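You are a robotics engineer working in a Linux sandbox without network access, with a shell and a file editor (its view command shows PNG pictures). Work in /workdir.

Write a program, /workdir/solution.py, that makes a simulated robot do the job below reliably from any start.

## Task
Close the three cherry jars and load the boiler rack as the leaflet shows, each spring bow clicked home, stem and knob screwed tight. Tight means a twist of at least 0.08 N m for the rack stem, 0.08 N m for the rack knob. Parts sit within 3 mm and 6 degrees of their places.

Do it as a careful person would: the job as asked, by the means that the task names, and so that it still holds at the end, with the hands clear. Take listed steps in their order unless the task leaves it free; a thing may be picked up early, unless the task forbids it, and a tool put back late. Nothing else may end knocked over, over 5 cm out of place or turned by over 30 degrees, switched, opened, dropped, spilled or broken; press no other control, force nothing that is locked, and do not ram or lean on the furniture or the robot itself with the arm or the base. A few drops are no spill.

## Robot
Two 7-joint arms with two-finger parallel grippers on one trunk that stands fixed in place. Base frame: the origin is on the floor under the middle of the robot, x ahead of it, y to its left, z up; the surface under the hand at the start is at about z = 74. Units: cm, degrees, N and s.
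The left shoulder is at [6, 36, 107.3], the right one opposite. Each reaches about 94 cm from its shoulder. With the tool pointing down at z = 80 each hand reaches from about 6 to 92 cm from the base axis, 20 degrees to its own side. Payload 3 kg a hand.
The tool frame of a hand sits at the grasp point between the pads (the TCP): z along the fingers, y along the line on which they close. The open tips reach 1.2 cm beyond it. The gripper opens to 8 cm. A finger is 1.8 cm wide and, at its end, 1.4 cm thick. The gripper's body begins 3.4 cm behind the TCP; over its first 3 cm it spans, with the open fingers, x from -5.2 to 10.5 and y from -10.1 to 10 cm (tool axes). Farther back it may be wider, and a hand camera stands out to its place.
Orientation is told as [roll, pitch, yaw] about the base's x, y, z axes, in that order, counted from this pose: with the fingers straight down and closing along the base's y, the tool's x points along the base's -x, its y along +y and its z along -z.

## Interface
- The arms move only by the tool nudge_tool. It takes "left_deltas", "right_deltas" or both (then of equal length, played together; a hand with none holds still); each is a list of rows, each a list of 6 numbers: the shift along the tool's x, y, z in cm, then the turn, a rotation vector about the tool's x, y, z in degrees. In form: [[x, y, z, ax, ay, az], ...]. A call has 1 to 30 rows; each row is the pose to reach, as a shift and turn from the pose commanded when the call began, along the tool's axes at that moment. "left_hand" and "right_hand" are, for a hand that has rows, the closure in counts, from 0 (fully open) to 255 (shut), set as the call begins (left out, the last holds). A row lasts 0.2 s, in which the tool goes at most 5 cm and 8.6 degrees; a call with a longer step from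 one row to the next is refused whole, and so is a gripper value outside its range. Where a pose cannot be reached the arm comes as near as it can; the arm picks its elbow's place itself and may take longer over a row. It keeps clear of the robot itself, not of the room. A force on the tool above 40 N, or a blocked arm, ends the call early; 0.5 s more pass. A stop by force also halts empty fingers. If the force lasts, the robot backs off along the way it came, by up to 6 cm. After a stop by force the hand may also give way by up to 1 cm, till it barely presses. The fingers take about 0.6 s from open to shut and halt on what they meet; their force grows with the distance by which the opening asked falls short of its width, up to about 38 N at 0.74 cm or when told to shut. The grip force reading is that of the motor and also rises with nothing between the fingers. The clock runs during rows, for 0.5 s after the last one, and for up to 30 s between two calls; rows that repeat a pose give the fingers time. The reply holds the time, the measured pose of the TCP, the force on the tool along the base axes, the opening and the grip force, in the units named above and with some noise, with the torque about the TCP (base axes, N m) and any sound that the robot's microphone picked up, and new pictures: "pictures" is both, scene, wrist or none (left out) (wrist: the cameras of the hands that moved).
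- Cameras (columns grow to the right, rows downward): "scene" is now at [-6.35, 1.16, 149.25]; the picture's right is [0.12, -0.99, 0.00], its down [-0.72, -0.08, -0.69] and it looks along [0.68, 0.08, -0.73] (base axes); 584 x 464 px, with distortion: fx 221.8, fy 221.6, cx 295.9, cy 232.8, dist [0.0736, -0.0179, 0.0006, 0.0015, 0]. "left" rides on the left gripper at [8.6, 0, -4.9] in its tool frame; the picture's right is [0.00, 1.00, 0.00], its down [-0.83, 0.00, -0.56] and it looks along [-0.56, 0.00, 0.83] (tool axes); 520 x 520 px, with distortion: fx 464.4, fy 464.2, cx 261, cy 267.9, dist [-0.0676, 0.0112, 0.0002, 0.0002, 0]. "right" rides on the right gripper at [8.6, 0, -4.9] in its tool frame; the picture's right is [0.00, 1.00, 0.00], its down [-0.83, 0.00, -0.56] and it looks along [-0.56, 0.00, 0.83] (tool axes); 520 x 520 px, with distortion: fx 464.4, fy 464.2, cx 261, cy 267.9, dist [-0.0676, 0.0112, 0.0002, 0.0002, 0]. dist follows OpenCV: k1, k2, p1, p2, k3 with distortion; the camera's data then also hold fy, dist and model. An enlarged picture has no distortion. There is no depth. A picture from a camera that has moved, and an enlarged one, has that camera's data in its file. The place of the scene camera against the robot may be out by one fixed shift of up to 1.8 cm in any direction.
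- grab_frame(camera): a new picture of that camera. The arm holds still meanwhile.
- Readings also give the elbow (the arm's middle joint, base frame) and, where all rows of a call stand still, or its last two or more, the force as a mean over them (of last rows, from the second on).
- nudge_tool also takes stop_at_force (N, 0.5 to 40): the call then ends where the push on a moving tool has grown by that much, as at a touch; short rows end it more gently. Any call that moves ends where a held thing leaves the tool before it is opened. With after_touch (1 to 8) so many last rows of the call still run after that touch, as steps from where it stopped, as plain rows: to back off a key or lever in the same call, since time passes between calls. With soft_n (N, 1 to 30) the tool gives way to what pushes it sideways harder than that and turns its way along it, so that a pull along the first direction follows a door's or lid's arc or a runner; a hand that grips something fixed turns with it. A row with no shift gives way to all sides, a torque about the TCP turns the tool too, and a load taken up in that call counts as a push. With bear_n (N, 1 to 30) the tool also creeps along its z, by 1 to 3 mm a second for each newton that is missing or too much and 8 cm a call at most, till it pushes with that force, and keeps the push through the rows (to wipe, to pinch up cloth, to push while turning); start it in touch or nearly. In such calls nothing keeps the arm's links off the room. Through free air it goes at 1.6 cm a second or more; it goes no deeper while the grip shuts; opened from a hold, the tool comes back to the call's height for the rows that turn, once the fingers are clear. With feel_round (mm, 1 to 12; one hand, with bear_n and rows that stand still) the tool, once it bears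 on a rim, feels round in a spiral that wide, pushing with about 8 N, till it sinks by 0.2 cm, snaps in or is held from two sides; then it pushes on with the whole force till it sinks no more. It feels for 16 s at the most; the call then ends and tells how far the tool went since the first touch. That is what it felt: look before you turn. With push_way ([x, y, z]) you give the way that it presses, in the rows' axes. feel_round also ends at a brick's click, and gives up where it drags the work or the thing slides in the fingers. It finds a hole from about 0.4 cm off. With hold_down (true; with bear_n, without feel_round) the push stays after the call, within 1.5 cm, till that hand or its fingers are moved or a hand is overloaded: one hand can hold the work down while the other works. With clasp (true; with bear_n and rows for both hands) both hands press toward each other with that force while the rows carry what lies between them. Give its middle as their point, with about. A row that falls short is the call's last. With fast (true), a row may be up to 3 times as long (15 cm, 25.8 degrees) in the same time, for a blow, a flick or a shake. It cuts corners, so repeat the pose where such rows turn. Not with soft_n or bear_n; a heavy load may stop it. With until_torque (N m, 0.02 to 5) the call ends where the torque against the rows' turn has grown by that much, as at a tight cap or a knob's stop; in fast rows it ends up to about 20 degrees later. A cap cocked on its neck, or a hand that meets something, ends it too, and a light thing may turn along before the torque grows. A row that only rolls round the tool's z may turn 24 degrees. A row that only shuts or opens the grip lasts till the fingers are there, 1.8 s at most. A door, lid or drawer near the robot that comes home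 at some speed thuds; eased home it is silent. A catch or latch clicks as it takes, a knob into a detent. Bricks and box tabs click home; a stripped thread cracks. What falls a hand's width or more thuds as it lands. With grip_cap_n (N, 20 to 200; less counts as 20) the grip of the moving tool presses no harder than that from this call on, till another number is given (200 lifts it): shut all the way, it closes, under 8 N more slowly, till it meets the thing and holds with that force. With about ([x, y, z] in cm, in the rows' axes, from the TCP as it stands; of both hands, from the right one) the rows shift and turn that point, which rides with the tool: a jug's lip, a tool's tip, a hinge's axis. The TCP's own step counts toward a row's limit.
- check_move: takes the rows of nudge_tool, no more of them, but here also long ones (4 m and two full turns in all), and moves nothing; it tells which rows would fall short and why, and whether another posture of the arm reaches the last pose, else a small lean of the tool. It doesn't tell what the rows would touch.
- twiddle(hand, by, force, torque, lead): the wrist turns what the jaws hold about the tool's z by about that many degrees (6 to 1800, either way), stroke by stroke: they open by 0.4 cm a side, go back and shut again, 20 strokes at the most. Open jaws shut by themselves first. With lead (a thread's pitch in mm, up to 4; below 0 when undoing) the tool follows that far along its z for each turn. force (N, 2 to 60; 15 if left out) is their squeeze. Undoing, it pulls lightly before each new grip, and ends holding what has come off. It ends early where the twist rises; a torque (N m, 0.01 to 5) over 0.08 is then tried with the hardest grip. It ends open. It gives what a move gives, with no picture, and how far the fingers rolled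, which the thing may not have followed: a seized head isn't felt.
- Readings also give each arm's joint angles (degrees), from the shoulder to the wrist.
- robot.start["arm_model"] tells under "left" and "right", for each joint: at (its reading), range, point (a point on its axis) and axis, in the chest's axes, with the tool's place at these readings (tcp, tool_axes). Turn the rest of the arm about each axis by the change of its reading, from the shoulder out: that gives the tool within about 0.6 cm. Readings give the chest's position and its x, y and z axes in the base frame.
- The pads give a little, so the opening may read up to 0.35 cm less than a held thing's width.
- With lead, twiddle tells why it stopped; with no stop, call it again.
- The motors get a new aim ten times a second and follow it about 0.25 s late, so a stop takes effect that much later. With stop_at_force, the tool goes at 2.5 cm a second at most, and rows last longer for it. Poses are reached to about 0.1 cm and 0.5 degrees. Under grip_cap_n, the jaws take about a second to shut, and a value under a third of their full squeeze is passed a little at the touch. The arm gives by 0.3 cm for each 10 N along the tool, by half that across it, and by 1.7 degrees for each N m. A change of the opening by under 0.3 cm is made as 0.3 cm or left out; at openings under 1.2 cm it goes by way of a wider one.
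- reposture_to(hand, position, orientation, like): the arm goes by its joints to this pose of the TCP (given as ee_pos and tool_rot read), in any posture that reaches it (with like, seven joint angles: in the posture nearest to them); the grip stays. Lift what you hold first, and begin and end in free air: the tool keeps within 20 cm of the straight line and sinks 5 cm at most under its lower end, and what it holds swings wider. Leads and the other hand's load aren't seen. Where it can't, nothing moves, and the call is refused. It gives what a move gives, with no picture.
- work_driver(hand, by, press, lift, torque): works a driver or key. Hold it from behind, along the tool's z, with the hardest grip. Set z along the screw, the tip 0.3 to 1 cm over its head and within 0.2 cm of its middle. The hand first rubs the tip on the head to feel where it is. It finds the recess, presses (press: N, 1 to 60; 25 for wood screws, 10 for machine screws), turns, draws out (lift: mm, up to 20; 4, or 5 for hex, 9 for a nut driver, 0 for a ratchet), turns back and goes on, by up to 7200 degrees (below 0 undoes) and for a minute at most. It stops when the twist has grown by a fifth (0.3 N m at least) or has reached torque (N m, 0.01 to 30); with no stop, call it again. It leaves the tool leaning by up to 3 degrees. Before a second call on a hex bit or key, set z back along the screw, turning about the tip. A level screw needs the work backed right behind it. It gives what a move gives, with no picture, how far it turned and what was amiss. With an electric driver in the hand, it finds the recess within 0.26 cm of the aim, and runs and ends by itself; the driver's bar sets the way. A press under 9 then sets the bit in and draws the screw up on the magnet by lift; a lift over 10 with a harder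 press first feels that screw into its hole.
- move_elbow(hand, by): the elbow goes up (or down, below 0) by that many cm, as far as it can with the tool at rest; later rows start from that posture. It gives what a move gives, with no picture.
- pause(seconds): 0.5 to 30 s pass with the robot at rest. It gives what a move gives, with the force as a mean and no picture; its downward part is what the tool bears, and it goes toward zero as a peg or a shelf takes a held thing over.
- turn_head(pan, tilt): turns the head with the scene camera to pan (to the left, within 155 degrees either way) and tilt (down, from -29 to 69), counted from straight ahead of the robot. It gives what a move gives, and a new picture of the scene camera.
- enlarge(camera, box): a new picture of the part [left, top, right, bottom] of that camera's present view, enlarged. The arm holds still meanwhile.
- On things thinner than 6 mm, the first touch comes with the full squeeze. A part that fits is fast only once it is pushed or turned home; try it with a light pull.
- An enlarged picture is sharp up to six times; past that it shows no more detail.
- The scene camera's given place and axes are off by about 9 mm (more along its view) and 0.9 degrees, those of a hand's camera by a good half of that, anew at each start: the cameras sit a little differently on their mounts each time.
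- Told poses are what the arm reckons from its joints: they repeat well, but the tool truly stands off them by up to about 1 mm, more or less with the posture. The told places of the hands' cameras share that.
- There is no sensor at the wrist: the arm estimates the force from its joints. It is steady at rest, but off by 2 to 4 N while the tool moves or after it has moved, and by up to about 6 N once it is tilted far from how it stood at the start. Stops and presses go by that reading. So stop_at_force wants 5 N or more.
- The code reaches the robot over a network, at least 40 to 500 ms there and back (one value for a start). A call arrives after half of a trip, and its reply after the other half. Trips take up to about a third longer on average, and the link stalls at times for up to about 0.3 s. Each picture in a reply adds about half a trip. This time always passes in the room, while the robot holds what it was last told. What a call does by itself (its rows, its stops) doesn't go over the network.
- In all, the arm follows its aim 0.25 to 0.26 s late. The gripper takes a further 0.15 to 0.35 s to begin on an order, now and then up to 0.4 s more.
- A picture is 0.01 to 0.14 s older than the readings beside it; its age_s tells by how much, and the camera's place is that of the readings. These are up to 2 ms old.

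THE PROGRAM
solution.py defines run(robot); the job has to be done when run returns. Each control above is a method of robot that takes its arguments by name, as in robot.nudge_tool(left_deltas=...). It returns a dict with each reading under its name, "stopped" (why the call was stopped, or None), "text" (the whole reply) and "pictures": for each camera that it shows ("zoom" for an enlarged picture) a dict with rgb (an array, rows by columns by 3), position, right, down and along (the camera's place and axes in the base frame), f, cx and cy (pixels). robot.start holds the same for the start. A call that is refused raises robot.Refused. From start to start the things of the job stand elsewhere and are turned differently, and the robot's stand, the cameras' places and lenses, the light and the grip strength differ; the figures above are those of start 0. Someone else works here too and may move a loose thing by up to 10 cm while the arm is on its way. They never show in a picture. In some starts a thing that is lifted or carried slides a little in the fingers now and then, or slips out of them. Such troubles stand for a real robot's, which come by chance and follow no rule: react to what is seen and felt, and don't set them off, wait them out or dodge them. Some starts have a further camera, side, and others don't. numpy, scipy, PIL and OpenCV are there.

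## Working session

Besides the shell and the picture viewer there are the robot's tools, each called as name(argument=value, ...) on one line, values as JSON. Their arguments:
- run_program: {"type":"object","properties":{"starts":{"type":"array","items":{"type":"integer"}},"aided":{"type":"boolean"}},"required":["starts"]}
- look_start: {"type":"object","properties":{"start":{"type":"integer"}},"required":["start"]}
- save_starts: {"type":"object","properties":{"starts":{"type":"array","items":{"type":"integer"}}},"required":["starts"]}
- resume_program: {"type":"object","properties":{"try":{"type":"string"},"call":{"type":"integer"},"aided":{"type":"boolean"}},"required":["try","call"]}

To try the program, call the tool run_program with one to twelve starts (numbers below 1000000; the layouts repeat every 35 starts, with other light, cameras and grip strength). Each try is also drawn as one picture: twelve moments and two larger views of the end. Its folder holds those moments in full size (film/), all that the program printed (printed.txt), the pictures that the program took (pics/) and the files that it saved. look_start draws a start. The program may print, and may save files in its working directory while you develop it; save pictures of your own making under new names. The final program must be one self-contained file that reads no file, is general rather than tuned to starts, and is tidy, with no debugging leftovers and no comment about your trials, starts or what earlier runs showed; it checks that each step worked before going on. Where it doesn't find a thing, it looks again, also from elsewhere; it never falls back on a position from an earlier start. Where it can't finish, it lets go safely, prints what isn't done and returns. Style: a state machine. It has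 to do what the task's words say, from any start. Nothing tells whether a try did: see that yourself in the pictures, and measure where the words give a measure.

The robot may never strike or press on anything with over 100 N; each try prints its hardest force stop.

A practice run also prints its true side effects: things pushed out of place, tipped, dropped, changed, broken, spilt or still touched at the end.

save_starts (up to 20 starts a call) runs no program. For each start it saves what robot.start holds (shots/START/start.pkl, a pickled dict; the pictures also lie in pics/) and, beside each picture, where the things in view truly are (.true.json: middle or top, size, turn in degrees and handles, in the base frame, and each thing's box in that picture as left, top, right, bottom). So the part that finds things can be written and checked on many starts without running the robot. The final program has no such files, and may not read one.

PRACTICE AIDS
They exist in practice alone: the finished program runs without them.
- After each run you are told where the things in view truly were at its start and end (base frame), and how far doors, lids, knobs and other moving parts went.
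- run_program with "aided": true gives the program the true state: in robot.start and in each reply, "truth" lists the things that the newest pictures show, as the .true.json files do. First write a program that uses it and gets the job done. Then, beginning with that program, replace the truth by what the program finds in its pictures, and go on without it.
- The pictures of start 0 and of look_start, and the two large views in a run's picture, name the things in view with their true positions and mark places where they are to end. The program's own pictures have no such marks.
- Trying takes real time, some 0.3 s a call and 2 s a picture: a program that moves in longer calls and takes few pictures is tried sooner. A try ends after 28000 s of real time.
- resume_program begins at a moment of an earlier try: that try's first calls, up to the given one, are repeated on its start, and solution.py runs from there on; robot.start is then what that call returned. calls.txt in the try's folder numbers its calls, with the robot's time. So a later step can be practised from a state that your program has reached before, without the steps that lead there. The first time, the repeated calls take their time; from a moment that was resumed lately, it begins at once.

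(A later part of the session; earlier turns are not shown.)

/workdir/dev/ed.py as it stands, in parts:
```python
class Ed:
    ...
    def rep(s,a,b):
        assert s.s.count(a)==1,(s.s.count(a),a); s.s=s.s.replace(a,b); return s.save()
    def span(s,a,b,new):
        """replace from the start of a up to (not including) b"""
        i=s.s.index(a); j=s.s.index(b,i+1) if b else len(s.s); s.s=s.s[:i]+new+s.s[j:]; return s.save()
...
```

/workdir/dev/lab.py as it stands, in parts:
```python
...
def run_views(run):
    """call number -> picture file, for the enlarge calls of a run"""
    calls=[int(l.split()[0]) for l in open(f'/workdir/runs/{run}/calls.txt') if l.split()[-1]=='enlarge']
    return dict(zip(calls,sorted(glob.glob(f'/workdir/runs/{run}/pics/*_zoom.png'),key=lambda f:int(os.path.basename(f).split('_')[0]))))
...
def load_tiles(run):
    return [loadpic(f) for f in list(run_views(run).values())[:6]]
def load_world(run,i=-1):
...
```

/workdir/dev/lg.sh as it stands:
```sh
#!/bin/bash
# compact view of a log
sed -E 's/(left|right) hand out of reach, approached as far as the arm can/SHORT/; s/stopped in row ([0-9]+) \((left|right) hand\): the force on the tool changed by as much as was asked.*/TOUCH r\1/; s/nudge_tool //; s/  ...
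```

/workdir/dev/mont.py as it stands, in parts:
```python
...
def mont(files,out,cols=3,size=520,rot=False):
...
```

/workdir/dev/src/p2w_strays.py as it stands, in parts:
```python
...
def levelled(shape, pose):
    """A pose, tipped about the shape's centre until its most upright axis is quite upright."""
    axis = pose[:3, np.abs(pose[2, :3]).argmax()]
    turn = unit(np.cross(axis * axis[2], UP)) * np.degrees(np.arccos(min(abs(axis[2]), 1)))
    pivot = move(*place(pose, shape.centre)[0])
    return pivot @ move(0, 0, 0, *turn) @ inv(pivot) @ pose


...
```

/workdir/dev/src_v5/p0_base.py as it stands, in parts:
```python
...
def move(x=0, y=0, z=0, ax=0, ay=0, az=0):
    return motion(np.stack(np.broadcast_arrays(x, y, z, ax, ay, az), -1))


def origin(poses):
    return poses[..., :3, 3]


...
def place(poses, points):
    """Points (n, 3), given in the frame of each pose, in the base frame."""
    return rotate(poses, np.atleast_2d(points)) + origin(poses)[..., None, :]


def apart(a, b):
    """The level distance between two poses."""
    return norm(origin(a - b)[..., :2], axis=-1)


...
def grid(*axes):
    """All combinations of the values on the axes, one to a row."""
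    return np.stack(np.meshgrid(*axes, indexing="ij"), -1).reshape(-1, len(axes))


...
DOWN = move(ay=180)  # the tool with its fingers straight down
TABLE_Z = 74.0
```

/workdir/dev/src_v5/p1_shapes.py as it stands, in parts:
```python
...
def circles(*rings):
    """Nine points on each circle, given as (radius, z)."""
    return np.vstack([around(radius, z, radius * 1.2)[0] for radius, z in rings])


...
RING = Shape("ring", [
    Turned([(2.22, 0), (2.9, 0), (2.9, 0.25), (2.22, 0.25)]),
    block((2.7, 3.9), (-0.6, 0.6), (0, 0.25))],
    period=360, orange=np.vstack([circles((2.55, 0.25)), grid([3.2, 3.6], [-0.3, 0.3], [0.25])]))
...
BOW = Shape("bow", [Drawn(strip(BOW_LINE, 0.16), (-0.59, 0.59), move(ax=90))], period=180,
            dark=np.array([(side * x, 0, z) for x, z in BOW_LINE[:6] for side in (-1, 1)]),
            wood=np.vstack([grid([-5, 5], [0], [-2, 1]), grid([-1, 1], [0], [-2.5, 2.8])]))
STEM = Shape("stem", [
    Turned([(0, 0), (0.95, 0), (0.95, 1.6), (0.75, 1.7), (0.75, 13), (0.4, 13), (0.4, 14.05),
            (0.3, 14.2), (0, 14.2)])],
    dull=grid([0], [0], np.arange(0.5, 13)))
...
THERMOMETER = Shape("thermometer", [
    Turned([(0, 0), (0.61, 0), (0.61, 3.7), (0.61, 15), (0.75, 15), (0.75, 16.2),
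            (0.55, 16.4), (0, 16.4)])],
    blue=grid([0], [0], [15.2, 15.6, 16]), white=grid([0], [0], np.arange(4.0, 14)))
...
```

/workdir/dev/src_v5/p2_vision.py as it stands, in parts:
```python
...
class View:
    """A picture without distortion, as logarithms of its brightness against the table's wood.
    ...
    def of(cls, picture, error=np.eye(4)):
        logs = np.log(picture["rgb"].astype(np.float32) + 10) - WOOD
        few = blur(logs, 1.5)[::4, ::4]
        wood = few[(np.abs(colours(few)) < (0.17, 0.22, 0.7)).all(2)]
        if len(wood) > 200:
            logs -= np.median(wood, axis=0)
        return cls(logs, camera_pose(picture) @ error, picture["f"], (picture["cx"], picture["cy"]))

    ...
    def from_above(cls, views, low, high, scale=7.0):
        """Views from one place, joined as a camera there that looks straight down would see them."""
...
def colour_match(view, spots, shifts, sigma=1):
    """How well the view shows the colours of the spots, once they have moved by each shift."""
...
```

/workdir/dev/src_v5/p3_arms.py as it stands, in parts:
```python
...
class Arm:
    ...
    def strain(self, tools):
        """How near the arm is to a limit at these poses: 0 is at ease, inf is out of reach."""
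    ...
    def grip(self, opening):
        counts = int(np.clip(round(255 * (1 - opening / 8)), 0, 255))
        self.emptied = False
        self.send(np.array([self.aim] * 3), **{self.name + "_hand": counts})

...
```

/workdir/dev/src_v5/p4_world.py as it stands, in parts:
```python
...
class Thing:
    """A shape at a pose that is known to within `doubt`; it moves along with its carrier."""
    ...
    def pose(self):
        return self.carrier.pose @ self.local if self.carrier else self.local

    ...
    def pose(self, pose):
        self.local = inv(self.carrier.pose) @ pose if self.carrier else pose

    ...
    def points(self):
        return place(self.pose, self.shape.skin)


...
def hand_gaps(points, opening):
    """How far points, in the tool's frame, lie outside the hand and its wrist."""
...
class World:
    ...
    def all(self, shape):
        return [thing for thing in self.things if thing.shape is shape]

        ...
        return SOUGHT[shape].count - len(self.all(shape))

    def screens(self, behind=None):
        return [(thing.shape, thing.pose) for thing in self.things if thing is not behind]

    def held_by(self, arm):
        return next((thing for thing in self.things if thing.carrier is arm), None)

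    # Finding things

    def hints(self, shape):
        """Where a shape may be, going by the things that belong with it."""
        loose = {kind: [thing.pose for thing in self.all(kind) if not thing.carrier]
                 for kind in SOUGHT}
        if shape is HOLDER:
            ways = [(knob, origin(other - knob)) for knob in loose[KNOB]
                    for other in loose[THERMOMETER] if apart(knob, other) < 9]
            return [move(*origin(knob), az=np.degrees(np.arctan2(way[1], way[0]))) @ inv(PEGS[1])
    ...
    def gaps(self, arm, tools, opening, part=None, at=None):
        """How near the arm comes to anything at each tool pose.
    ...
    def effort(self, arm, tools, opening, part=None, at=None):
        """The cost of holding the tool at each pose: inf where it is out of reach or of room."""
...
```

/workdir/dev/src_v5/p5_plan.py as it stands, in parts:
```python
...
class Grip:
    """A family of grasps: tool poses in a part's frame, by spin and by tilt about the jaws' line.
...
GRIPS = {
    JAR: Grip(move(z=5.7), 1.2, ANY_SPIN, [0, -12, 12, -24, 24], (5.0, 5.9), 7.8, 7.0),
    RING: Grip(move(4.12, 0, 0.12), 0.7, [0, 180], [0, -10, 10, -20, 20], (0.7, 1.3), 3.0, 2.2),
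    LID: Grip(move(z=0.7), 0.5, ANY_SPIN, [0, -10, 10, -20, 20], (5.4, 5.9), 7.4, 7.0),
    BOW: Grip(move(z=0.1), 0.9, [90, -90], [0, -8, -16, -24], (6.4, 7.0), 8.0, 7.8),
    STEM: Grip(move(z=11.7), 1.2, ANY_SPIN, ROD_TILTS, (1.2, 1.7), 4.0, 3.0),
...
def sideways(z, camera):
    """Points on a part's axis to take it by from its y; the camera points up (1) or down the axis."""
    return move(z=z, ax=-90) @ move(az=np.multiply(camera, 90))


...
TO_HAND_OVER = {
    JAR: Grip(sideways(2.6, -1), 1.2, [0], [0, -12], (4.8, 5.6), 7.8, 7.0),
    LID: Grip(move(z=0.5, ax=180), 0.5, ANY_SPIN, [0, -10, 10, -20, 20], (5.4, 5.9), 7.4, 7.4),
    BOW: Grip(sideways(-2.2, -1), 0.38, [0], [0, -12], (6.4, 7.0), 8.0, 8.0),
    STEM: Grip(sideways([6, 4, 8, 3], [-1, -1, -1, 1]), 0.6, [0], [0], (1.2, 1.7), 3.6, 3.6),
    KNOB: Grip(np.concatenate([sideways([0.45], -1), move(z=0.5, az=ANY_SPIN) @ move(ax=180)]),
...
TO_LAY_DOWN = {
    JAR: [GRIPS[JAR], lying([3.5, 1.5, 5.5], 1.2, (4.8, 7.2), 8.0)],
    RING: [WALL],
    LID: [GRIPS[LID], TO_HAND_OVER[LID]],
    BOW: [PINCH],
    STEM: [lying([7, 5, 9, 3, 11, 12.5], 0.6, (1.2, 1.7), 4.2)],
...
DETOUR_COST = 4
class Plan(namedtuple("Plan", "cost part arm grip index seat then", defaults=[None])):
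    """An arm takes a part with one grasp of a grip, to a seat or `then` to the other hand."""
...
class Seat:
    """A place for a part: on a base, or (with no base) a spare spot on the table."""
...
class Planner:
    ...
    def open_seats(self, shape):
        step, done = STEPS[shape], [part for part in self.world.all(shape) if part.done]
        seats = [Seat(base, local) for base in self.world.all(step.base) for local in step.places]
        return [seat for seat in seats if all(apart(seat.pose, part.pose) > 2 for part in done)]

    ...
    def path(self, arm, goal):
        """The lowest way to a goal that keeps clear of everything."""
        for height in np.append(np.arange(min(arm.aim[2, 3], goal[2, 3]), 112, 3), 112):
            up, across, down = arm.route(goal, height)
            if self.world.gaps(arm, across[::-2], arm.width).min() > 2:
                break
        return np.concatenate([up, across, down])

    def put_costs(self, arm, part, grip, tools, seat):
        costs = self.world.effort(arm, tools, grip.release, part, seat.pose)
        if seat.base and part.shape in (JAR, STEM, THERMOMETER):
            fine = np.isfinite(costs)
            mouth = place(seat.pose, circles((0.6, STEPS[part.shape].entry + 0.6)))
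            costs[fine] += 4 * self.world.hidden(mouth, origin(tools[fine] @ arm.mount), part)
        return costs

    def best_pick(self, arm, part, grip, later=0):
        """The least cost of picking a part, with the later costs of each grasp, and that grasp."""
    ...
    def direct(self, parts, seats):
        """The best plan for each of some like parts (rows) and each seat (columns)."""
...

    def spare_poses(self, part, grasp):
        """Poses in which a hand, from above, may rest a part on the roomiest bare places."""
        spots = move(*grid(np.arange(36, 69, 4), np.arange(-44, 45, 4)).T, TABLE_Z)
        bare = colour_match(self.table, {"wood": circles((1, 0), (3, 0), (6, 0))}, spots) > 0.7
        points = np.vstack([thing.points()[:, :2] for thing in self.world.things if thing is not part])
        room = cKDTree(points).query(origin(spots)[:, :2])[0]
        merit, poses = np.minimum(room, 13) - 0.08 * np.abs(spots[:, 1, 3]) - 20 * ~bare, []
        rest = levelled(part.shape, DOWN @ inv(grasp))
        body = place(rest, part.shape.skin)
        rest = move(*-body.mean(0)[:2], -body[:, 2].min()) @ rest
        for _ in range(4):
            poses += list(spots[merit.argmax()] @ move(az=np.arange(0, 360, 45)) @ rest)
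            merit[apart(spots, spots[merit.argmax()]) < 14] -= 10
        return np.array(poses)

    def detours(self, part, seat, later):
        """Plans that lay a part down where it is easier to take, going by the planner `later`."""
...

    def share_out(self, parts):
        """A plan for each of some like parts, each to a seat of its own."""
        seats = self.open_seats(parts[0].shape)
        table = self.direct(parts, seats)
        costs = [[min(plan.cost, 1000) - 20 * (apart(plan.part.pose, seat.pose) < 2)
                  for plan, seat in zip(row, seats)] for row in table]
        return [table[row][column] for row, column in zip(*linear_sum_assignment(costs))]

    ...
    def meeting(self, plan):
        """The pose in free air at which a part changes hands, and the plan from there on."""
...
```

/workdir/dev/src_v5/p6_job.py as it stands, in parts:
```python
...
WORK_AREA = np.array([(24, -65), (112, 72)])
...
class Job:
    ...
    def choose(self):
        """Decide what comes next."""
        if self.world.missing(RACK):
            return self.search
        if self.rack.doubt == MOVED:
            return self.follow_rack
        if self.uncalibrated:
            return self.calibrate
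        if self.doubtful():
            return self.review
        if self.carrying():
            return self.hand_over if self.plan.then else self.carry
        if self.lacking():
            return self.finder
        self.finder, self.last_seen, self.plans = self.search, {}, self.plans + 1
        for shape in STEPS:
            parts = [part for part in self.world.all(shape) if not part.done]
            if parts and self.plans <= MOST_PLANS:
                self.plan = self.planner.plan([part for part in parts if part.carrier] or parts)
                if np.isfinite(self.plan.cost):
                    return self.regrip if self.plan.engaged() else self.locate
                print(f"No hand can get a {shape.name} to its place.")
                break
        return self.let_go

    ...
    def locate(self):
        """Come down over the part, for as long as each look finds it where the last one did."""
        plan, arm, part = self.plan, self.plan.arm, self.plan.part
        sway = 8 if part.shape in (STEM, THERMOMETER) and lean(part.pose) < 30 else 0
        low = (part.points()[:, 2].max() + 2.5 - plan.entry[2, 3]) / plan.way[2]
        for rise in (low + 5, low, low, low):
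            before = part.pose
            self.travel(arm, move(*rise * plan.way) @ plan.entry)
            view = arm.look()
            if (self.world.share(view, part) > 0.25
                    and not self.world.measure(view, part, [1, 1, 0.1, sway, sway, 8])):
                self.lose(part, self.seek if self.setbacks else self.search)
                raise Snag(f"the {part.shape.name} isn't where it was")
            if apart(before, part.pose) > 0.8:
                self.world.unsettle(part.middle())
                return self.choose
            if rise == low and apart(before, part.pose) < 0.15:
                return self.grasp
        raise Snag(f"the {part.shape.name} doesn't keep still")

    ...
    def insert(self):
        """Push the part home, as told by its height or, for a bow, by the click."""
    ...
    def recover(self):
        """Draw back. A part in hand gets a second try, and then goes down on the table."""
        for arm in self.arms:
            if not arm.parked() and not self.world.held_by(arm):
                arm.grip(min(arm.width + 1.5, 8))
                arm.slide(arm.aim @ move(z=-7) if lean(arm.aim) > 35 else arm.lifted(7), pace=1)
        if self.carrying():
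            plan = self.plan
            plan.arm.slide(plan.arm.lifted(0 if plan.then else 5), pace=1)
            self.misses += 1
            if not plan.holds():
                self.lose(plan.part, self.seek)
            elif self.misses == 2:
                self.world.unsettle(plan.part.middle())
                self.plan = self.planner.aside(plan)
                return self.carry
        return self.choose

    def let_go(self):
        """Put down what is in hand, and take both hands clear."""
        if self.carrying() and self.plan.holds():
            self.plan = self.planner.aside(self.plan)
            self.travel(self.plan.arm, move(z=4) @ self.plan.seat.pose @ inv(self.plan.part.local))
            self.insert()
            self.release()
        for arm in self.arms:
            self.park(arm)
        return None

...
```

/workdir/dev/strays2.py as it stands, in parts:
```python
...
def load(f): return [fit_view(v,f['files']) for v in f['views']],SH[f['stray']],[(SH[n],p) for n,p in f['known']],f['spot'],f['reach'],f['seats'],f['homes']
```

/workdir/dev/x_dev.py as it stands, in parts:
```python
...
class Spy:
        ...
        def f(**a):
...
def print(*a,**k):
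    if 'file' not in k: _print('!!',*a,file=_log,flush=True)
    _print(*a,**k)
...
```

```bash
cd /workdir; cat dev/mont.py | head -30; cat dev/strayplan.py; for s in 182 189 192; do ls runs/038_start$s/pics | grep png | tail -4; done
```

```text
import sys,cv2,numpy as np,glob,os
def mont(files,out,cols=3,size=520,rot=False):
    ims=[]
    for f in files:
        im=cv2.imread(f) if isinstance(f,str) else f
        if rot: im=im[::-1,::-1]
        s=size/max(im.shape[:2]); im=cv2.resize(im,None,fx=s,fy=s,interpolation=cv2.INTER_AREA if s<1 else cv2.INTER_CUBIC)
        c=np.zeros((size,size,3),np.uint8); c[:im.shape[0],:im.shape[1]]=im[:size,:size]
        if isinstance(f,str): cv2.putText(c,os.path.basename(f)[:-4],(3,14),0,0.45,(0,255,255),1)
        ims.append(c)
    while len(ims)%cols: ims.append(np.zeros_like(ims[0]))
    cv2.imwrite(out,np.vstack([np.hstack(ims[i:i+cols]) for i in range(0,len(ims),cols)]))
if __name__=='__main__':
    a=sys.argv[1:]
    mont(a[4:],a[0],int(a[1]),int(a[2]),bool(int(a[3])))
"""plans for the strays of runs/034"""
exec(open('/workdir/dev/straytest.py').read().split("if __name__")[0])
exec(open('/workdir/dev/plansim.py').read().split("if __name__")[0].split('\n',1)[1])
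def name(grip): return 'G' if grip in GRIPS.values() else 'H' if grip in TO_HAND_OVER.values() else 'low' if grip is LOW_TAB else 'wall' if grip is WALL else 'pinch' if grip is PINCH else 'lying'
def one(i):
    d,W,sh=setup(i); r=[s for s in SURVEYS if int(s.split('start')[1])%35==int(os.path.basename(os.path.dirname(os.path.dirname(next(iter(d['files'].values()))))).split('start')[1])%35][0]
    _,P=world_of(r); P.world=W; part=Thing(sh,tidied(sh,FOUND[i]),.1); W.things.append(part); out=[]; t0=time.time()
    if not P.open_seats(sh): 
        if sh is KNOB: W.things.append(Thing(STEM,W.all(RACK)[0].pose@move(z=1.8),.1))
        else: return 'no seat'
    at=origin(part.pose).round(1); up=part.pose[2,2]
    for k in range(3):
        plan=P.plan([part])
        out.append(f'{name(plan.grip)}{plan.arm.name[0]}{plan.cost:.0f}'+('E' if np.isfinite(plan.cost) and plan.engaged() else ''))
        if np.isinf(plan.cost): break
        if plan.then:
            part.carrier,part.local=plan.arm,inv(plan.grasp)
            try: m,tk=P.meeting(plan); out.append('meet%.1f'%sum(W.effort(e.arm,(m@e.grasp)[None],8)[0] for e in (plan,tk)))
            except Snag: out.append('NOMEET')
            break
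        if plan.seat.base: break
        part.pose=plan.seat.pose
    return f'{sh.name[:5]} z{at[2]-74:.1f} up{up:.1f} '+' '.join(out)
if __name__=='__main__':
    for i in sorted(FOUND)[int(sys.argv[1])::2] if len(sys.argv)<3 else map(int,sys.argv[2:]): print(i,one(i),flush=True)
763_zoom.png
775_zoom.png
778_zoom.png
786_zoom.png
869_zoom.png
872_zoom.png
874_zoom.png
878_zoom.png
736_zoom.png
740_zoom.png
742_zoom.png
745_zoom.png
```

```bash
cd /workdir; dev/lg.sh runs/038_start182/log.txt | grep -E "STRAY|DROP|PLAN bow"; cat > /tmp/m.py <<'E'
import sys; sys.path.insert(0,'/workdir/dev')
from lab import *
fs=[]
for run,key in (('038_start182','bow'),('038_start189','thermometer'),('038_start192','stem')):
    F=pickle.load(open(f'/workdir/runs/{run}/fits.pkl','rb')); files=run_views(run)
    r=[f for f in F if f.get('stray')==key][-1]
    fs+=[files[v['n']] for v in r['views']]
mont(fs,'/tmp/m.png',3,430,True)
E
python3 /tmp/m.py
```

```text
 PLAN bow at [91.46 -25.57 74.6] right cost=8.6 tilt=14 roll=66 i=75 DETOUR
 [83] STRAY bow spot=[37. 20.] r=20 m=.79 at=[35.58 20.07 74.54] up=.00 err=[.01 .07 -.06] dyaw=.0 tilt=90.0/90 (32s)
 [97] STRAY bow spot=[36. 20.] r=6 m=.69 at=[35.56 20.03 74.52] up=.00 err=[-.01 .04 -.08] dyaw=.3 tilt=89.9/90 (12s)
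 PLAN bow at [82.22 -1.63 74.6] left cost=9.7 tilt=25 roll=-32 i=87 DETOUR
 [129] STRAY bow spot=[36. -16.] r=20 m=.78 at=[35.6 -16.31 74.54] up=.00 err=[-.03 .04 -.06] dyaw=.1 tilt=90.0/90 (28s)
 [139] STRAY bow spot=[36. -16.] r=6 m=.67 at=[35.64 -16.38 74.53] up=-.00 err=[.01 -.04 -.07] dyaw=-.0 tilt=90.0/90 (19s)
 DROP ring carry u=.30 from [64.23 -5.77 85.1]
 [230] STRAY ring spot=[63. -2.] r=20 m=1.04 at=[63.17 -4.74 74.55] up=.98 err=[.03 -.06 .06] dyaw=-.3 tilt=12.8/11 (36s)
 [237] STRAY ring spot=[63. -5.] r=6 m=1.06 at=[63.16 -4.72 74.52] up=.98 err=[.02 -.05 .02] dyaw=-.2 tilt=11.8/11 (12s)
 [304] STRAY ring spot=[63. -5.] r=20 m=1.05 at=[63.16 -4.73 74.54] up=.98 err=[.02 -.05 .03] dyaw=-.4 tilt=12.3/11 (28s)
 [311] STRAY ring spot=[63. -5.] r=6 m=1.06 at=[63.16 -4.73 74.5] up=.98 err=[.02 -.06 -0.] dyaw=-.2 tilt=11.5/11 (12s)
 [348] STRAY ring spot=[40. -32.] r=20 m=1.27 at=[40.39 -32.32 74.] up=1.00 err=[.06 -.04 -0.] dyaw=.5 tilt=.1/0 (20s)
 [356] STRAY ring spot=[40. -32.] r=6 m=1.36 at=[40.36 -32.3 73.96] up=1.00 err=[.03 -.03 -.04] dyaw=.4 tilt=.2/0 (10s)
 DROP ring carry u=.57 from [55.24 -.04 86.17]
 [385] STRAY ring spot=[56. 3.] r=20 m=1.07 at=[55.53 .6 74.87] up=.97 err=[-.01 .06 -.04] dyaw=-.7 tilt=14.2/14 (35s)
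 [393] STRAY ring spot=[56. 0.] r=6 m=1.10 at=[55.53 .59 74.88] up=.97 err=[-.01 .05 -.02] dyaw=-.2 tilt=14.4/14 (14s)
 [423] STRAY ring spot=[40. -32.] r=20 m=1.32 at=[39.73 -31.96 73.95] up=1.00 err=[.01 0. -.05] dyaw=-.0 tilt=.0/0 (19s)
 [431] STRAY ring spot=[40. -32.] r=6 m=1.37 at=[39.69 -31.94 73.93] up=1.00 err=[-.03 .03 -.06] dyaw=.3 tilt=.3/0 (10s)
 DROP lid carry u=.40 from [70.13 -12.71 83.72]
 [482] STRAY lid spot=[66. -5.] r=20 m=.88 at=[77.1 -.68 74.01] up=1.00 err=[.1 .03 .01] tilt=.0/0 (24s)
 [492] STRAY lid spot=[77. -1.] r=6 m=.91 at=[77.02 -.64 75.09] up=-1.00 err=[.02 .06 -.11] tilt=.1/0 (11s)
 DROP lid hand_over u=.41 from [64.17 -2.11 90.17]
 [563] STRAY lid spot=[60. -3.] r=20 m=.50 at=[60.5 -13.11 76.58] up=-.84 err=[.02 -.03 .08] tilt=33.3/148 (21s)
 [571] STRAY lid spot=[61. -13.] r=6 m=.51 at=[60.45 -13.12 76.54] up=-.84 err=[-.03 -.05 .03] tilt=32.7/148 (6s)
 PLAN bow at [35.56 20.03 74.52] right cost=.3 tilt=0 roll=75 i=0 handover
 DROP bow hand_over u=.39 from [40.69 13.77 87.36]
 [634] STRAY bow spot=[44. 9.] r=20 m=.52 at=[41.49 6.57 75.24] up=-1.00 err=[.09 .07 .07] dyaw=.2 tilt=.1/180 (25s)
 [642] STRAY bow spot=[41. 7.] r=6 m=.52 at=[41.47 6.55 75.21] up=-1.00 err=[.07 .05 .04] dyaw=.4 tilt=.2/180 (10s)
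 PLAN bow at [35.62 -16.37 74.53] left cost=.6 tilt=0 roll=-32 i=0 handover
 PLAN bow at [51.79 -13.08 74.6] left cost=.7 tilt=0 roll=-85 i=0 handover
```

View /tmp/m.png

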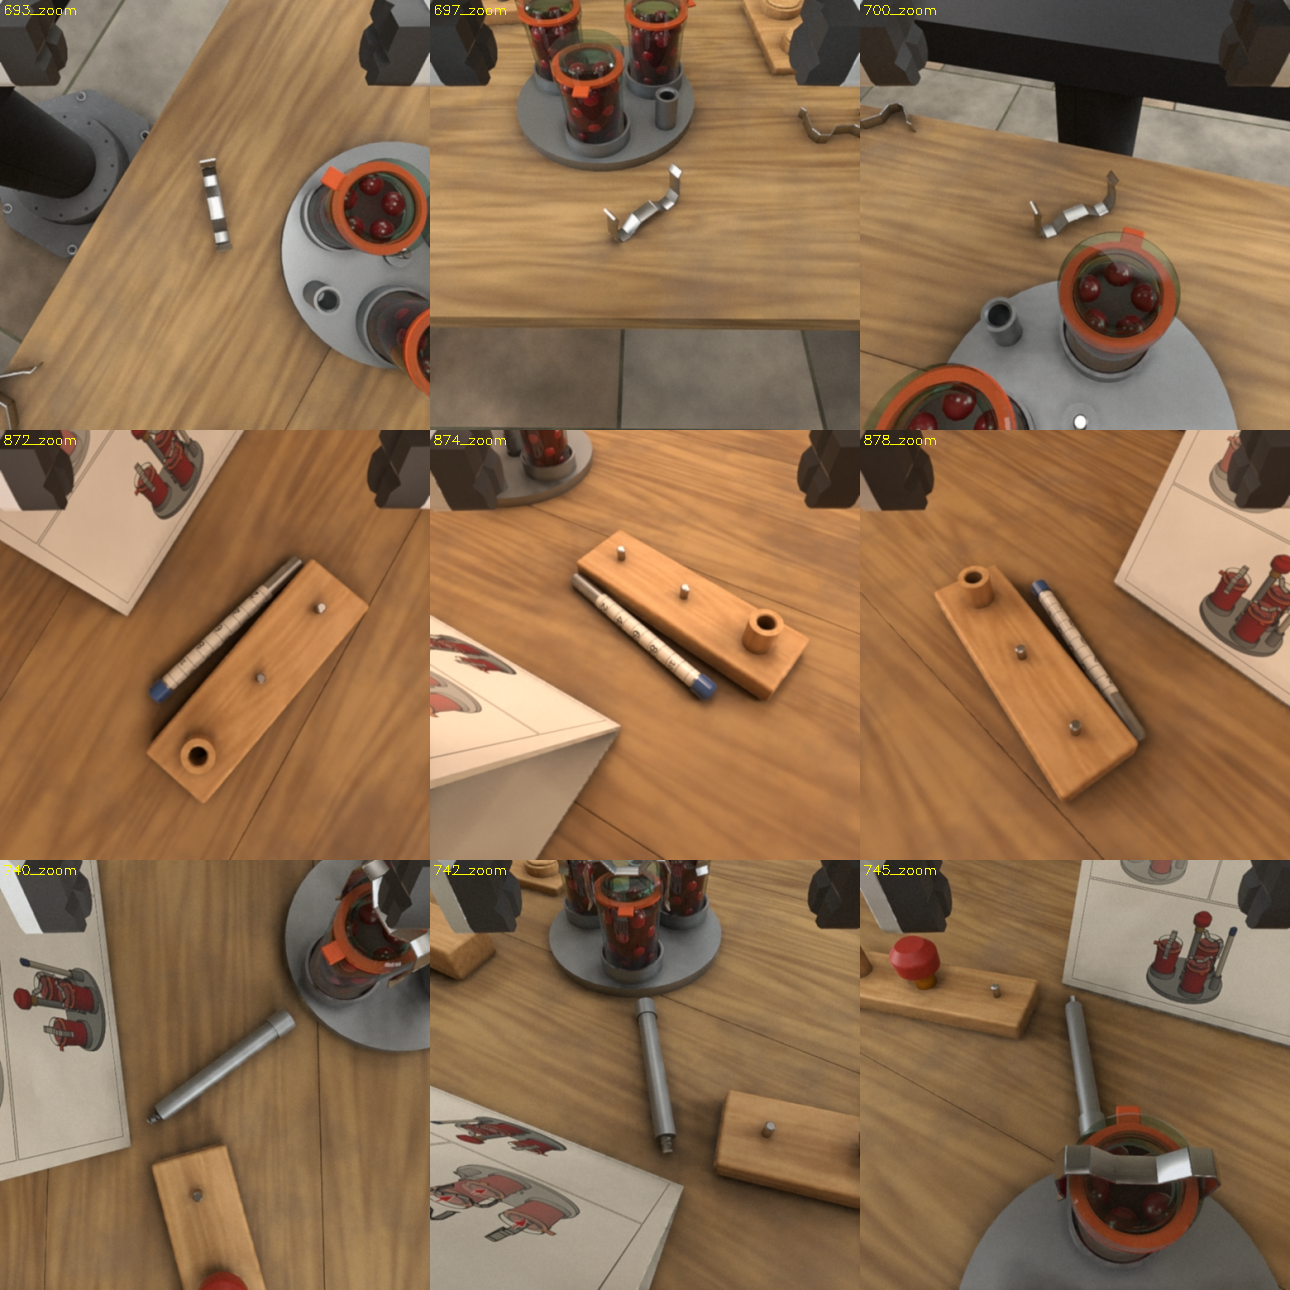

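```bash
cd /workdir; cat dev/plansim.py; cat > /tmp/p.py <<'E'
import sys; sys.path.insert(0,'/workdir/dev')
from lab import *
for run,sh in (('038_start192',STEM),('038_start189',THERMOMETER)):
    W,arms=load_world(run); P=Planner(W,arms); part=[p for p in W.all(sh)][0]
    for g,nm in ((TO_HAND_OVER[sh],'H'),(TO_LAY_DOWN[sh][0],'L')):
        for arm in arms:
            tools=(part.pose@g.entries).reshape(-1,4,4)
            st=arm.strain(tools); gp=W.gaps(arm,tools,g.opening,part,part.pose)
            o=np.argsort(-np.where(np.isfinite(st),gp,-9))[:4]
            print(run,nm,arm.name,P.best_pick(arm,part,g)[0],[(int(i),round(gp[i],2),round(st[i],1)) for i in o])
    g=TO_HAND_OVER[sh]
    for t in W.things:
        if t is part: continue
        gp=hand_gaps(place(inv(part.pose@g.entries[2,0]),t.points()),g.opening).min()
        if gp<2: print('  ',t.shape.name,gp,t.doubt)
E
python3 /tmp/p.py
```

```text
exec(open('/workdir/dev/lab.py').read())
Ws=pickle.load(open('/workdir/dev/worlds20.pkl','rb'))
def world_of(r):
    _,arms=load_world(r); W=World(); W.things=[Thing(SH[n],p,min(d,.3)) for n,p,d in Ws[r]]
    for a in arms: a.pose=a.aim=a.park; a.roll=a.mid_roll+a.posture(a.park).roll
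    P=Planner(W,arms)
    if W.missing(JAR): W.things.append(Thing(JAR,move(45,40,74),.1))
    P.table=load_table(r) if r!='032_start47' else View.from_above([View.of(p) for p in load_tiles(r)],WORK_AREA[0]-[4,10],WORK_AREA[1]+[38,13])
    return W,P
def sim(W,P):
    out=[]; t0=time.time()
    for k in range(30):
        sh=next((s for s in STEPS if any(not p.done for p in W.all(s))),None)
        if sh is None: break
        plan=P.plan([p for p in W.all(sh) if not p.done])
        tag=plan.part.shape.name[:1]+plan.arm.name[0].upper()
        if np.isinf(plan.cost):
            out.append(f'!!{sh.name}@{origin(plan.part.pose)[:2].round()}'); plan.part.done=True; plan.part.pose=move(0,0,0); continue
        part=plan.part; tilt=lean(plan.entry)
        part.carrier,part.local=plan.arm,inv(plan.grasp)
        if plan.then:
            try: m,tk=P.meeting(plan)
            except Snag: out.append('!!MEET '+sh.name); part.carrier=None; part.done=True; part.pose=move(0,0,0); continue
            c=sum(W.effort(e.arm,(m@e.grasp)[None],8)[0] for e in (plan,tk))
            if c>2: tag+=f'(meet{c:.0f})'
            cost=plan.cost; plan=tk._replace(cost=cost); part.carrier,part.local=plan.arm,inv(plan.grasp)
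        seat=P.best_spin(plan); part.carrier=None; part.pose=seat.pose
        if seat.base: part.attach(seat.base); part.done=True
        else: tag='['+tag+']'
        if plan.cost>3.5 or not seat.base: out.append(f'{tag}{plan.cost:.0f}'+(f'/{tilt:.0f}' if tilt>1 else ''))
    return ' '.join(out)+f'  ({time.time()-t0:.0f}s)'
def shove(W,t,rng):
    tree=cKDTree(np.vstack([o.points()[:,:2] for o in W.things if o is not t])); p0=t.pose; mid=t.middle()
    for _ in range(200):
        a=rng.uniform(0,6.283); d=rng.uniform(6,10); t.pose=move(*(mid+[d*np.cos(a),d*np.sin(a),0]),az=rng.uniform(-20,20))@move(*-mid)@p0
        if tree.query(t.points()[:,:2])[0].min()>1.0: return
    t.pose=p0
if __name__=='__main__':
    for r in SURVEYS[int(sys.argv[1])::2]:
      for k in range(int(sys.argv[2]),int(sys.argv[3])):
        W,P=world_of(r); rng=np.random.default_rng(k*100+int(r[-2:])); tag=''
        if k:
            ts=[W.all(RACK)[0],W.all(JAR)[k%3],W.all(BOW)[k%2]]
            for t in ts: shove(W,t,rng)
            tag=' '.join(str(origin(t.pose)[:2].round().astype(int)) for t in ts)
        print(r[-2:],tag,sim(W,P).replace(' rL4','').replace(' rR4',''),flush=True)
038_start192 H left inf [(2, np.float64(-0.51), np.float64(0.4)), (3, np.float64(-0.96), np.float64(0.3)), (0, np.float64(-1.64), np.float64(0.4)), (1, np.float64(-1.65), np.float64(0.3))]
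038_start192 H right inf [(0, np.float64(-1.64), np.float64(inf)), (1, np.float64(-1.65), np.float64(inf)), (2, np.float64(-0.51), np.float64(inf)), (3, np.float64(-0.96), np.float64(inf))]
038_start192 L left 1.01384809375534 [(54, np.float64(1.63), np.float64(0.3)), (39, np.float64(1.63), np.float64(0.3)), (6, np.float64(1.58), np.float64(0.4)), (24, np.float64(1.55), np.float64(0.4))]
038_start192 L right inf [(35, np.float64(-1.53), np.float64(1.3)), (49, np.float64(-1.53), np.float64(1.3)), (52, np.float64(-2.16), np.float64(1.4)), (95, np.float64(-2.39), np.float64(1.2))]
   rack 1.9095532121025935 0.1
   holder 1.68542217312936 0.1
   ring -0.41220461953894016 0.1
   lid -0.15991385909285327 0.1
   jar -0.1505188935216566 0.1
038_start189 H left inf [(1, np.float64(-0.5), np.float64(0.2)), (3, np.float64(-0.5), np.float64(0.2)), (0, np.float64(-0.62), np.float64(0.2)), (2, np.float64(-0.72), np.float64(0.2))]
038_start189 H right inf [(0, np.float64(-0.62), np.float64(inf)), (1, np.float64(-0.5), np.float64(inf)), (2, np.float64(-0.72), np.float64(inf)), (3, np.float64(-0.5), np.float64(inf))]
038_start189 L left 29.888033428761062 [(164, np.float64(-0.28), np.float64(0.4)), (150, np.float64(-0.4), np.float64(0.2)), (165, np.float64(-0.4), np.float64(0.2)), (123, np.float64(-0.41), np.float64(0.3))]
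038_start189 L right inf [(109, np.float64(-3.34), np.float64(1.9)), (101, np.float64(-3.5), np.float64(1.9)), (115, np.float64(-3.5), np.float64(1.9)), (166, np.float64(-3.56), np.float64(1.4))]
   leaflet -0.10934570695360968 0.1
   holder -0.6243165585613341 0.1
```

```bash
cd /workdir; cat > /tmp/p.py <<'E'
import sys; sys.path.insert(0,'/workdir/dev')
from lab import *
for run,sh in (('038_start192',STEM),('038_start189',THERMOMETER)):
    W,arms=load_world(run); P=Planner(W,arms); part=[p for p in W.all(sh)][0]
    P.table=View.from_above([View.of(p) for p in load_tiles(run)],WORK_AREA[0]-[4,10],WORK_AREA[1]+[38,13])
    seat=P.open_seats(sh)[0]; grip=TO_LAY_DOWN[sh][0]
    spares=P.spare_poses(part,grip.poses[0,0]); print(origin(spares)[::8])
    ghosts=[Thing(sh,p,.1) for p in spares]
    print(np.array([p.cost for p, in P.direct(ghosts,[seat])]))
    c,i=P.best_pick(arms[0],part,grip); print(c,i)
    tools=move(z=.3)@spares@grip.poses[i]
    print(W.effort(arms[0],tools,grip.release,part,spares[0]))
    print([p.cost for p in P.detours(part,seat,P)])
    print([p.cost for p in P.share_out([part])])
    for a in arms: print(P.put_costs(a,part,GRIPS[sh],seat.pose@GRIPS[sh].poses,seat).min(0))
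E
python3 /tmp/p.py
```

```text
[[42.71  4.   74.94]
 [42.71 20.   74.94]
 [54.71 28.   74.94]
 [42.71 36.   74.94]]
[ 5.87  1.14  5.54  8.22 28.29   inf  6.07  6.82  0.42  0.42  0.57  0.7   0.43  0.42  0.43  0.44  0.63  0.61   inf  0.8   0.6   0.56  0.59  0.63  2.02   inf  5.6   5.43
  5.43  5.43  5.6   1.48]
1.01384809375534 (np.int64(10), np.int64(0))
[inf inf inf inf inf inf inf inf inf inf inf inf inf inf inf inf inf inf inf inf inf inf inf inf inf inf inf inf inf inf inf inf]
[np.float64(inf), np.float64(inf)]
[inf]
[0.18 0.08 0.08 0.09 0.06]
[0.37 0.42 0.24 0.62 0.28]
[[45.34 12.   74.74]
 [53.34 24.   74.74]
 [61.34 36.   74.74]
 [45.34 40.   74.74]]
[0.91 0.82 0.84 0.98 0.99 0.94 0.95 1.04 0.74 0.72 0.84 0.78 0.71 0.67 0.68 0.74  inf  inf  inf  inf  inf  inf  inf  inf  inf  inf  inf  inf  inf  inf  inf  inf]
29.888033428761062 (np.int64(50), np.int64(0))
[ inf  inf  inf  inf  inf  inf  inf  inf  inf  inf  inf  inf  inf  inf  inf  inf 0.86  inf  inf  inf  inf  inf  inf  inf  inf  inf  inf  inf  inf  inf  inf  inf]
[np.float64(inf), np.float64(inf)]
[inf]
[0.43 0.15 0.15 0.09 0.09]
[0.59 0.52 0.52 0.63 0.63]
```

```bash
cd /workdir; cat >> /tmp/p.py <<'E'
    print(tools[8], arms[0].strain(tools), W.gaps(arms[0],tools,grip.release,part,spares[0]))
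    print(spares[8], grip.poses[0,0], grip.poses[i], grip.release)
    break
E
python3 /tmp/p.py | tail -28
```

```text
[[42.71  4.   74.94]
 [42.71 20.   74.94]
 [54.71 28.   74.94]
 [42.71 36.   74.94]]
[ 5.87  1.14  5.54  8.22 28.29   inf  6.07  6.82  0.42  0.42  0.57  0.7   0.43  0.42  0.43  0.44  0.63  0.61   inf  0.8   0.6   0.56  0.59  0.63  2.02   inf  5.6   5.43
  5.43  5.43  5.6   1.48]
1.01384809375534 (np.int64(10), np.int64(0))
[inf inf inf inf inf inf inf inf inf inf inf inf inf inf inf inf inf inf inf inf inf inf inf inf inf inf inf inf inf inf inf inf]
[np.float64(inf), np.float64(inf)]
[inf]
[0.18 0.08 0.08 0.09 0.06]
[0.37 0.42 0.24 0.62 0.28]
[[-1.    0.    0.   37.71]
 [ 0.    1.    0.   20.  ]
 [-0.    0.   -1.   75.84]
 [ 0.    0.    0.    1.  ]] [inf inf inf inf inf inf inf inf inf inf inf inf inf inf inf inf inf inf inf inf inf inf inf inf inf inf inf inf inf inf inf inf] [5.04 5.04 5.04 5.04 5.04 4.83 5.04 5.04 5.04 5.04 5.04 5.04 5.04 5.04 5.04 5.04 5.04 5.04 5.04 5.04 5.04 5.04 5.04 5.04 5.04 5.04 5.04 5.04 5.04 5.04 5.04 5.04]
[[ 0.    0.   -1.   42.71]
 [-1.    0.   -0.   20.  ]
 [-0.    1.    0.   74.94]
 [ 0.    0.    0.    1.  ]] [[-0.  -1.   0.  -0. ]
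 [-0.   0.  -1.   0.6]
 [ 1.  -0.  -0.   7. ]
 [ 0.   0.   0.   1. ]] [[-0.  -1.   0.  -0. ]
 [-0.   0.  -1.   0.6]
 [ 1.  -0.  -0.   5. ]
 [ 0.   0.   0.   1. ]] 4.2
```

```bash
cd /workdir; rm -rf dev/src_v6; cp -r dev/src dev/src_v6; cat dev/build.py; cat > /tmp/e.py <<'E'
import sys; sys.path.insert(0,'/workdir/dev')
from ed import Ed
p=Ed('p5')
p.rep('''    BOW: Grip(sideways(-2.2, -1), 0.38, [0], [0, -12], (6.4, 7.0), 8.0, 8.0),
''','''    BOW: Grip(np.concatenate([sideways([-2.2], -1), move(z=-2.2, az=[90, -90]) @ move(ax=180)]),
              0.38, [0], [0, -12], (6.4, 7.0), 8.0, 8.0),
''')
p.span('    def spare_poses(','    def share_out(','''    def spare_poses(self, plan):
        """Poses in which a plan's hand may rest its part on the roomiest bare places."""
        part, poses = plan.part, []
        rest = levelled(part.shape, DOWN @ inv(plan.grip.poses[plan.index[0], 0]))
        body = place(rest, part.shape.skin)
        rest = move(az=np.arange(0, 360, 45)) @ move(*-body.mean(0)[:2], -body[:, 2].min()) @ rest
        spots = move(*grid(np.arange(36, 69, 4), np.arange(-44, 45, 4)).T, TABLE_Z)
        bare = colour_match(self.table, {"wood": circles((1, 0), (3, 0), (6, 0))}, spots) > 0.7
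        others = np.vstack([thing.points() for thing in self.world.things if thing is not part])
        room = cKDTree(others[:, :2]).query(origin(spots)[:, :2])[0]
        strain = plan.arm.strain(spots[:, None] @ rest @ plan.grasp).min(1)
        merit = np.minimum(room, 13) - 0.08 * np.abs(spots[:, 1, 3]) - 20 * ~bare - strain
        for _ in range(4):
            poses += list(spots[merit.argmax()] @ rest)
            merit[apart(spots, spots[merit.argmax()]) < 14] -= 10
        return np.array(poses)

    def aside(self, plan, spares, later=0):
        """The plan changed so that its part goes down on the table, at the best of some poses."""
        tools = move(z=0.4) @ spares @ plan.grasp
        costs = later + self.world.effort(plan.arm, tools, plan.grip.release, plan.part, spares[0])
        return plan._replace(cost=costs.min(), seat=Seat(None, spares[costs.argmin()]), then=None)

    def detours(self, part, seat, later):
        """Plans that lay a part down where it is easier to take, going by the planner `later`."""
        for grip, arm in product(TO_LAY_DOWN[part.shape], self.arms):
            cost, index = self.best_pick(arm, part, grip)
            if np.isfinite(cost):
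                plan = Plan(cost, part, arm, grip, index, None)
                spares = self.spare_poses(plan)
                sequels = later.direct([Thing(part.shape, pose, 0.1) for pose in spares], [seat])
                yield self.aside(plan, spares, cost + DETOUR_COST + np.array([
                    sequel.cost for sequel, in sequels]))

''')
q=Ed('p4')
q.rep('''    # Finding things
''','''    def to_do(self, shape):
        """The parts of a kind that are not yet in place, less any on which another one leans."""
        parts = [part for part in self.all(shape) if not part.done]
        parts.sort(key=lambda part: part.points()[:, 2].max())
        return [part for index, part in enumerate(parts)
                if all(cKDTree(part.points()).query(upper.points())[0].min() > 0.7
                       for upper in parts[index + 1:])]

    # Finding things
''')
j=Ed('p6')
j.rep('''            parts = [part for part in self.world.all(shape) if not part.done]
            if parts and''','''            parts = self.world.to_do(shape)
            if parts and''')
j.rep('''        for rise in (low + 5, low, low, low):''','''        tools = move(*np.outer(low + np.arange(10), plan.way).T) @ plan.entry
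        low += np.argmax(self.world.gaps(arm, tools, arm.width) > 0.3)
        for rise in (low + 5, low, low, low):''')
j.rep('''                self.plan = self.planner.aside(plan)
''','''                self.plan = self.planner.aside(plan, self.planner.spare_poses(plan))
''')
j.rep('''self.planner.aside(self.plan)''','''self.planner.aside(self.plan, self.planner.spare_poses(self.plan))''')
E
cat dev/ed.py; python3 /tmp/e.py; grep -n "def share_out" -B3 -A3 dev/src/p5*
```

```text
"""python3 dev/build.py [extra files...] -> solution.py"""
import sys,glob
parts=sorted(glob.glob('/workdir/dev/src/p*.py'))
src=''.join(open(p).read() for p in parts)
for e in sys.argv[1:]: src+='\n\n'+open(e).read()
open('/workdir/solution.py','w').write(src)
compile(src,'solution.py','exec')
print(len(src.splitlines()),'lines')
class Ed:
    def __init__(s,n):
        import glob; s.p=glob.glob(f'/workdir/dev/src/{n}*.py')[0] if '/' not in n else n; s.s=open(s.p).read()
    def rep(s,a,b):
        assert s.s.count(a)==1,(s.s.count(a),a); s.s=s.s.replace(a,b); return s.save()
    def span(s,a,b,new):
        """replace from the start of a up to (not including) b"""
        i=s.s.index(a); j=s.s.index(b,i+1) if b else len(s.s); s.s=s.s[:i]+new+s.s[j:]; return s.save()
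    def save(s): open(s.p,'w').write(s.s); return s
264-                yield self.aside(plan, spares, cost + DETOUR_COST + np.array([
265-                    sequel.cost for sequel, in sequels]))
266-
267:    def share_out(self, parts):
268-        """A plan for each of some like parts, each to a seat of its own."""
269-        seats = self.open_seats(parts[0].shape)
270-        table = self.direct(parts, seats)
```

```bash
cd /workdir; cat > /tmp/p.py <<'E'
import sys; sys.path.insert(0,'/workdir/dev')
from lab import *
for run,sh,n in (('038_start192',STEM,590),('038_start189',THERMOMETER,815),('038_start182',BOW,726),('038_start176',RING,263)):
    C=pickle.load(open(f'/workdir/runs/{run}/calls.pkl','rb')); i=min(range(len(C['worlds'])),key=lambda i:abs(C['worlds'][i]['n']-n-.1)-1e-3*i)
    W,arms=load_world(run,i); P=Planner(W,arms); t=time.time()
    P.table=View.from_above([View.of(p) for p in load_tiles(run)],WORK_AREA[0]-[4,10],WORK_AREA[1]+[38,13])
    parts=W.to_do(sh); print(run,C['worlds'][i]['n'],[origin(p.pose) for p in parts])
    if not parts: continue
    plan=P.plan(parts); print(plan.cost,plan.arm.name,plan.index,origin(plan.part.pose),plan.seat and origin(plan.seat.pose),bool(plan.then),time.time()-t)
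    if plan.then:
        plan.part.carrier,plan.part.local=plan.arm,inv(plan.grasp); m,tk=P.meeting(plan); print(m@plan.grasp,m@tk.grasp,[e.arm.strain((m@e.grasp)[None]) for e in (plan,tk)])
E
python3 /tmp/p.py; (python3 dev/plansim.py 0 0 1 > /tmp/a0 & python3 dev/plansim.py 1 0 1 > /tmp/a1; wait); cat /tmp/a0 /tmp/a1
```

```text
038_start192 583 []
038_start189 815 [array([70.05, 20.64, 74.51])]
59.101569514356825 left (np.int64(50), np.int64(0)) [70.05 20.64 74.51] [ 42.6  -29.4   74.74] False 40.29550886154175
038_start182 726 [array([41.47,  6.55, 75.21])]
1.099891556888875 right (np.int64(2), np.int64(0)) [41.47  6.55 75.21] None True 0.7320935726165771
[[-0.71  0.71  0.   48.  ]
 [ 0.    0.    1.   -3.02]
 [ 0.71  0.71 -0.   97.  ]
 [ 0.    0.    0.    1.  ]] [[-0.71 -0.71 -0.   48.  ]
 [ 0.    0.   -1.    0.4 ]
 [ 0.71 -0.71  0.   97.  ]
 [ 0.    0.    0.    1.  ]] [array([0.]), array([0.])]
038_start176 263 [array([ 50.65, -10.47,  76.4 ]), array([ 50.21, -18.02,  76.26])]
2.8545291760434006 left (np.int64(0), np.int64(0)) [ 50.65 -10.47  76.4 ] [55.89  6.17 82.6 ] False 2.7463579177856445
Still running in the background as job /tmp/bash_jobs.1000/e8d0c8744804 (pid 24937).
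```

```bash
cat /tmp/a0 /tmp/a1; nproc
```

```text
35  [bL]6  (68s)
37  [bR]10/36 [bR]5 rR8/10  (58s)
39  rL4 rL5 rR8/20  (61s)
41  rL4  (47s)
43  rL4 rR5/10 bR4  (45s)
45  [bR]11/42 jL4/24  (66s)
47  rL4 rR5/10 rR5/10 [bR]8/12  (50s)
49  rL4  (89s)
51  [bR]9/10  (76s)
53  [bR]8/12/10 rR5/10 rR5/10  (53s)
36  [bR]6/7 [bR]8/6  (64s)
38  [bR]8/6 [bL]6  (76s)
40  [bR]8/7 [bR]9/7  (84s)
42  [bR]9/14 [bL]9/18  (59s)
44  [bR]6 tL4/30  (60s)
46  [bR]6 rR5/10 rR6/10 tL4/30  (59s)
48  [bR]6/10  (54s)
50  [bL]5 rL5/10  (70s)
52  [bL]6 rR5/10 bR5  (92s)
54  [bR]5/10 rR5/10  (68s)
2
```

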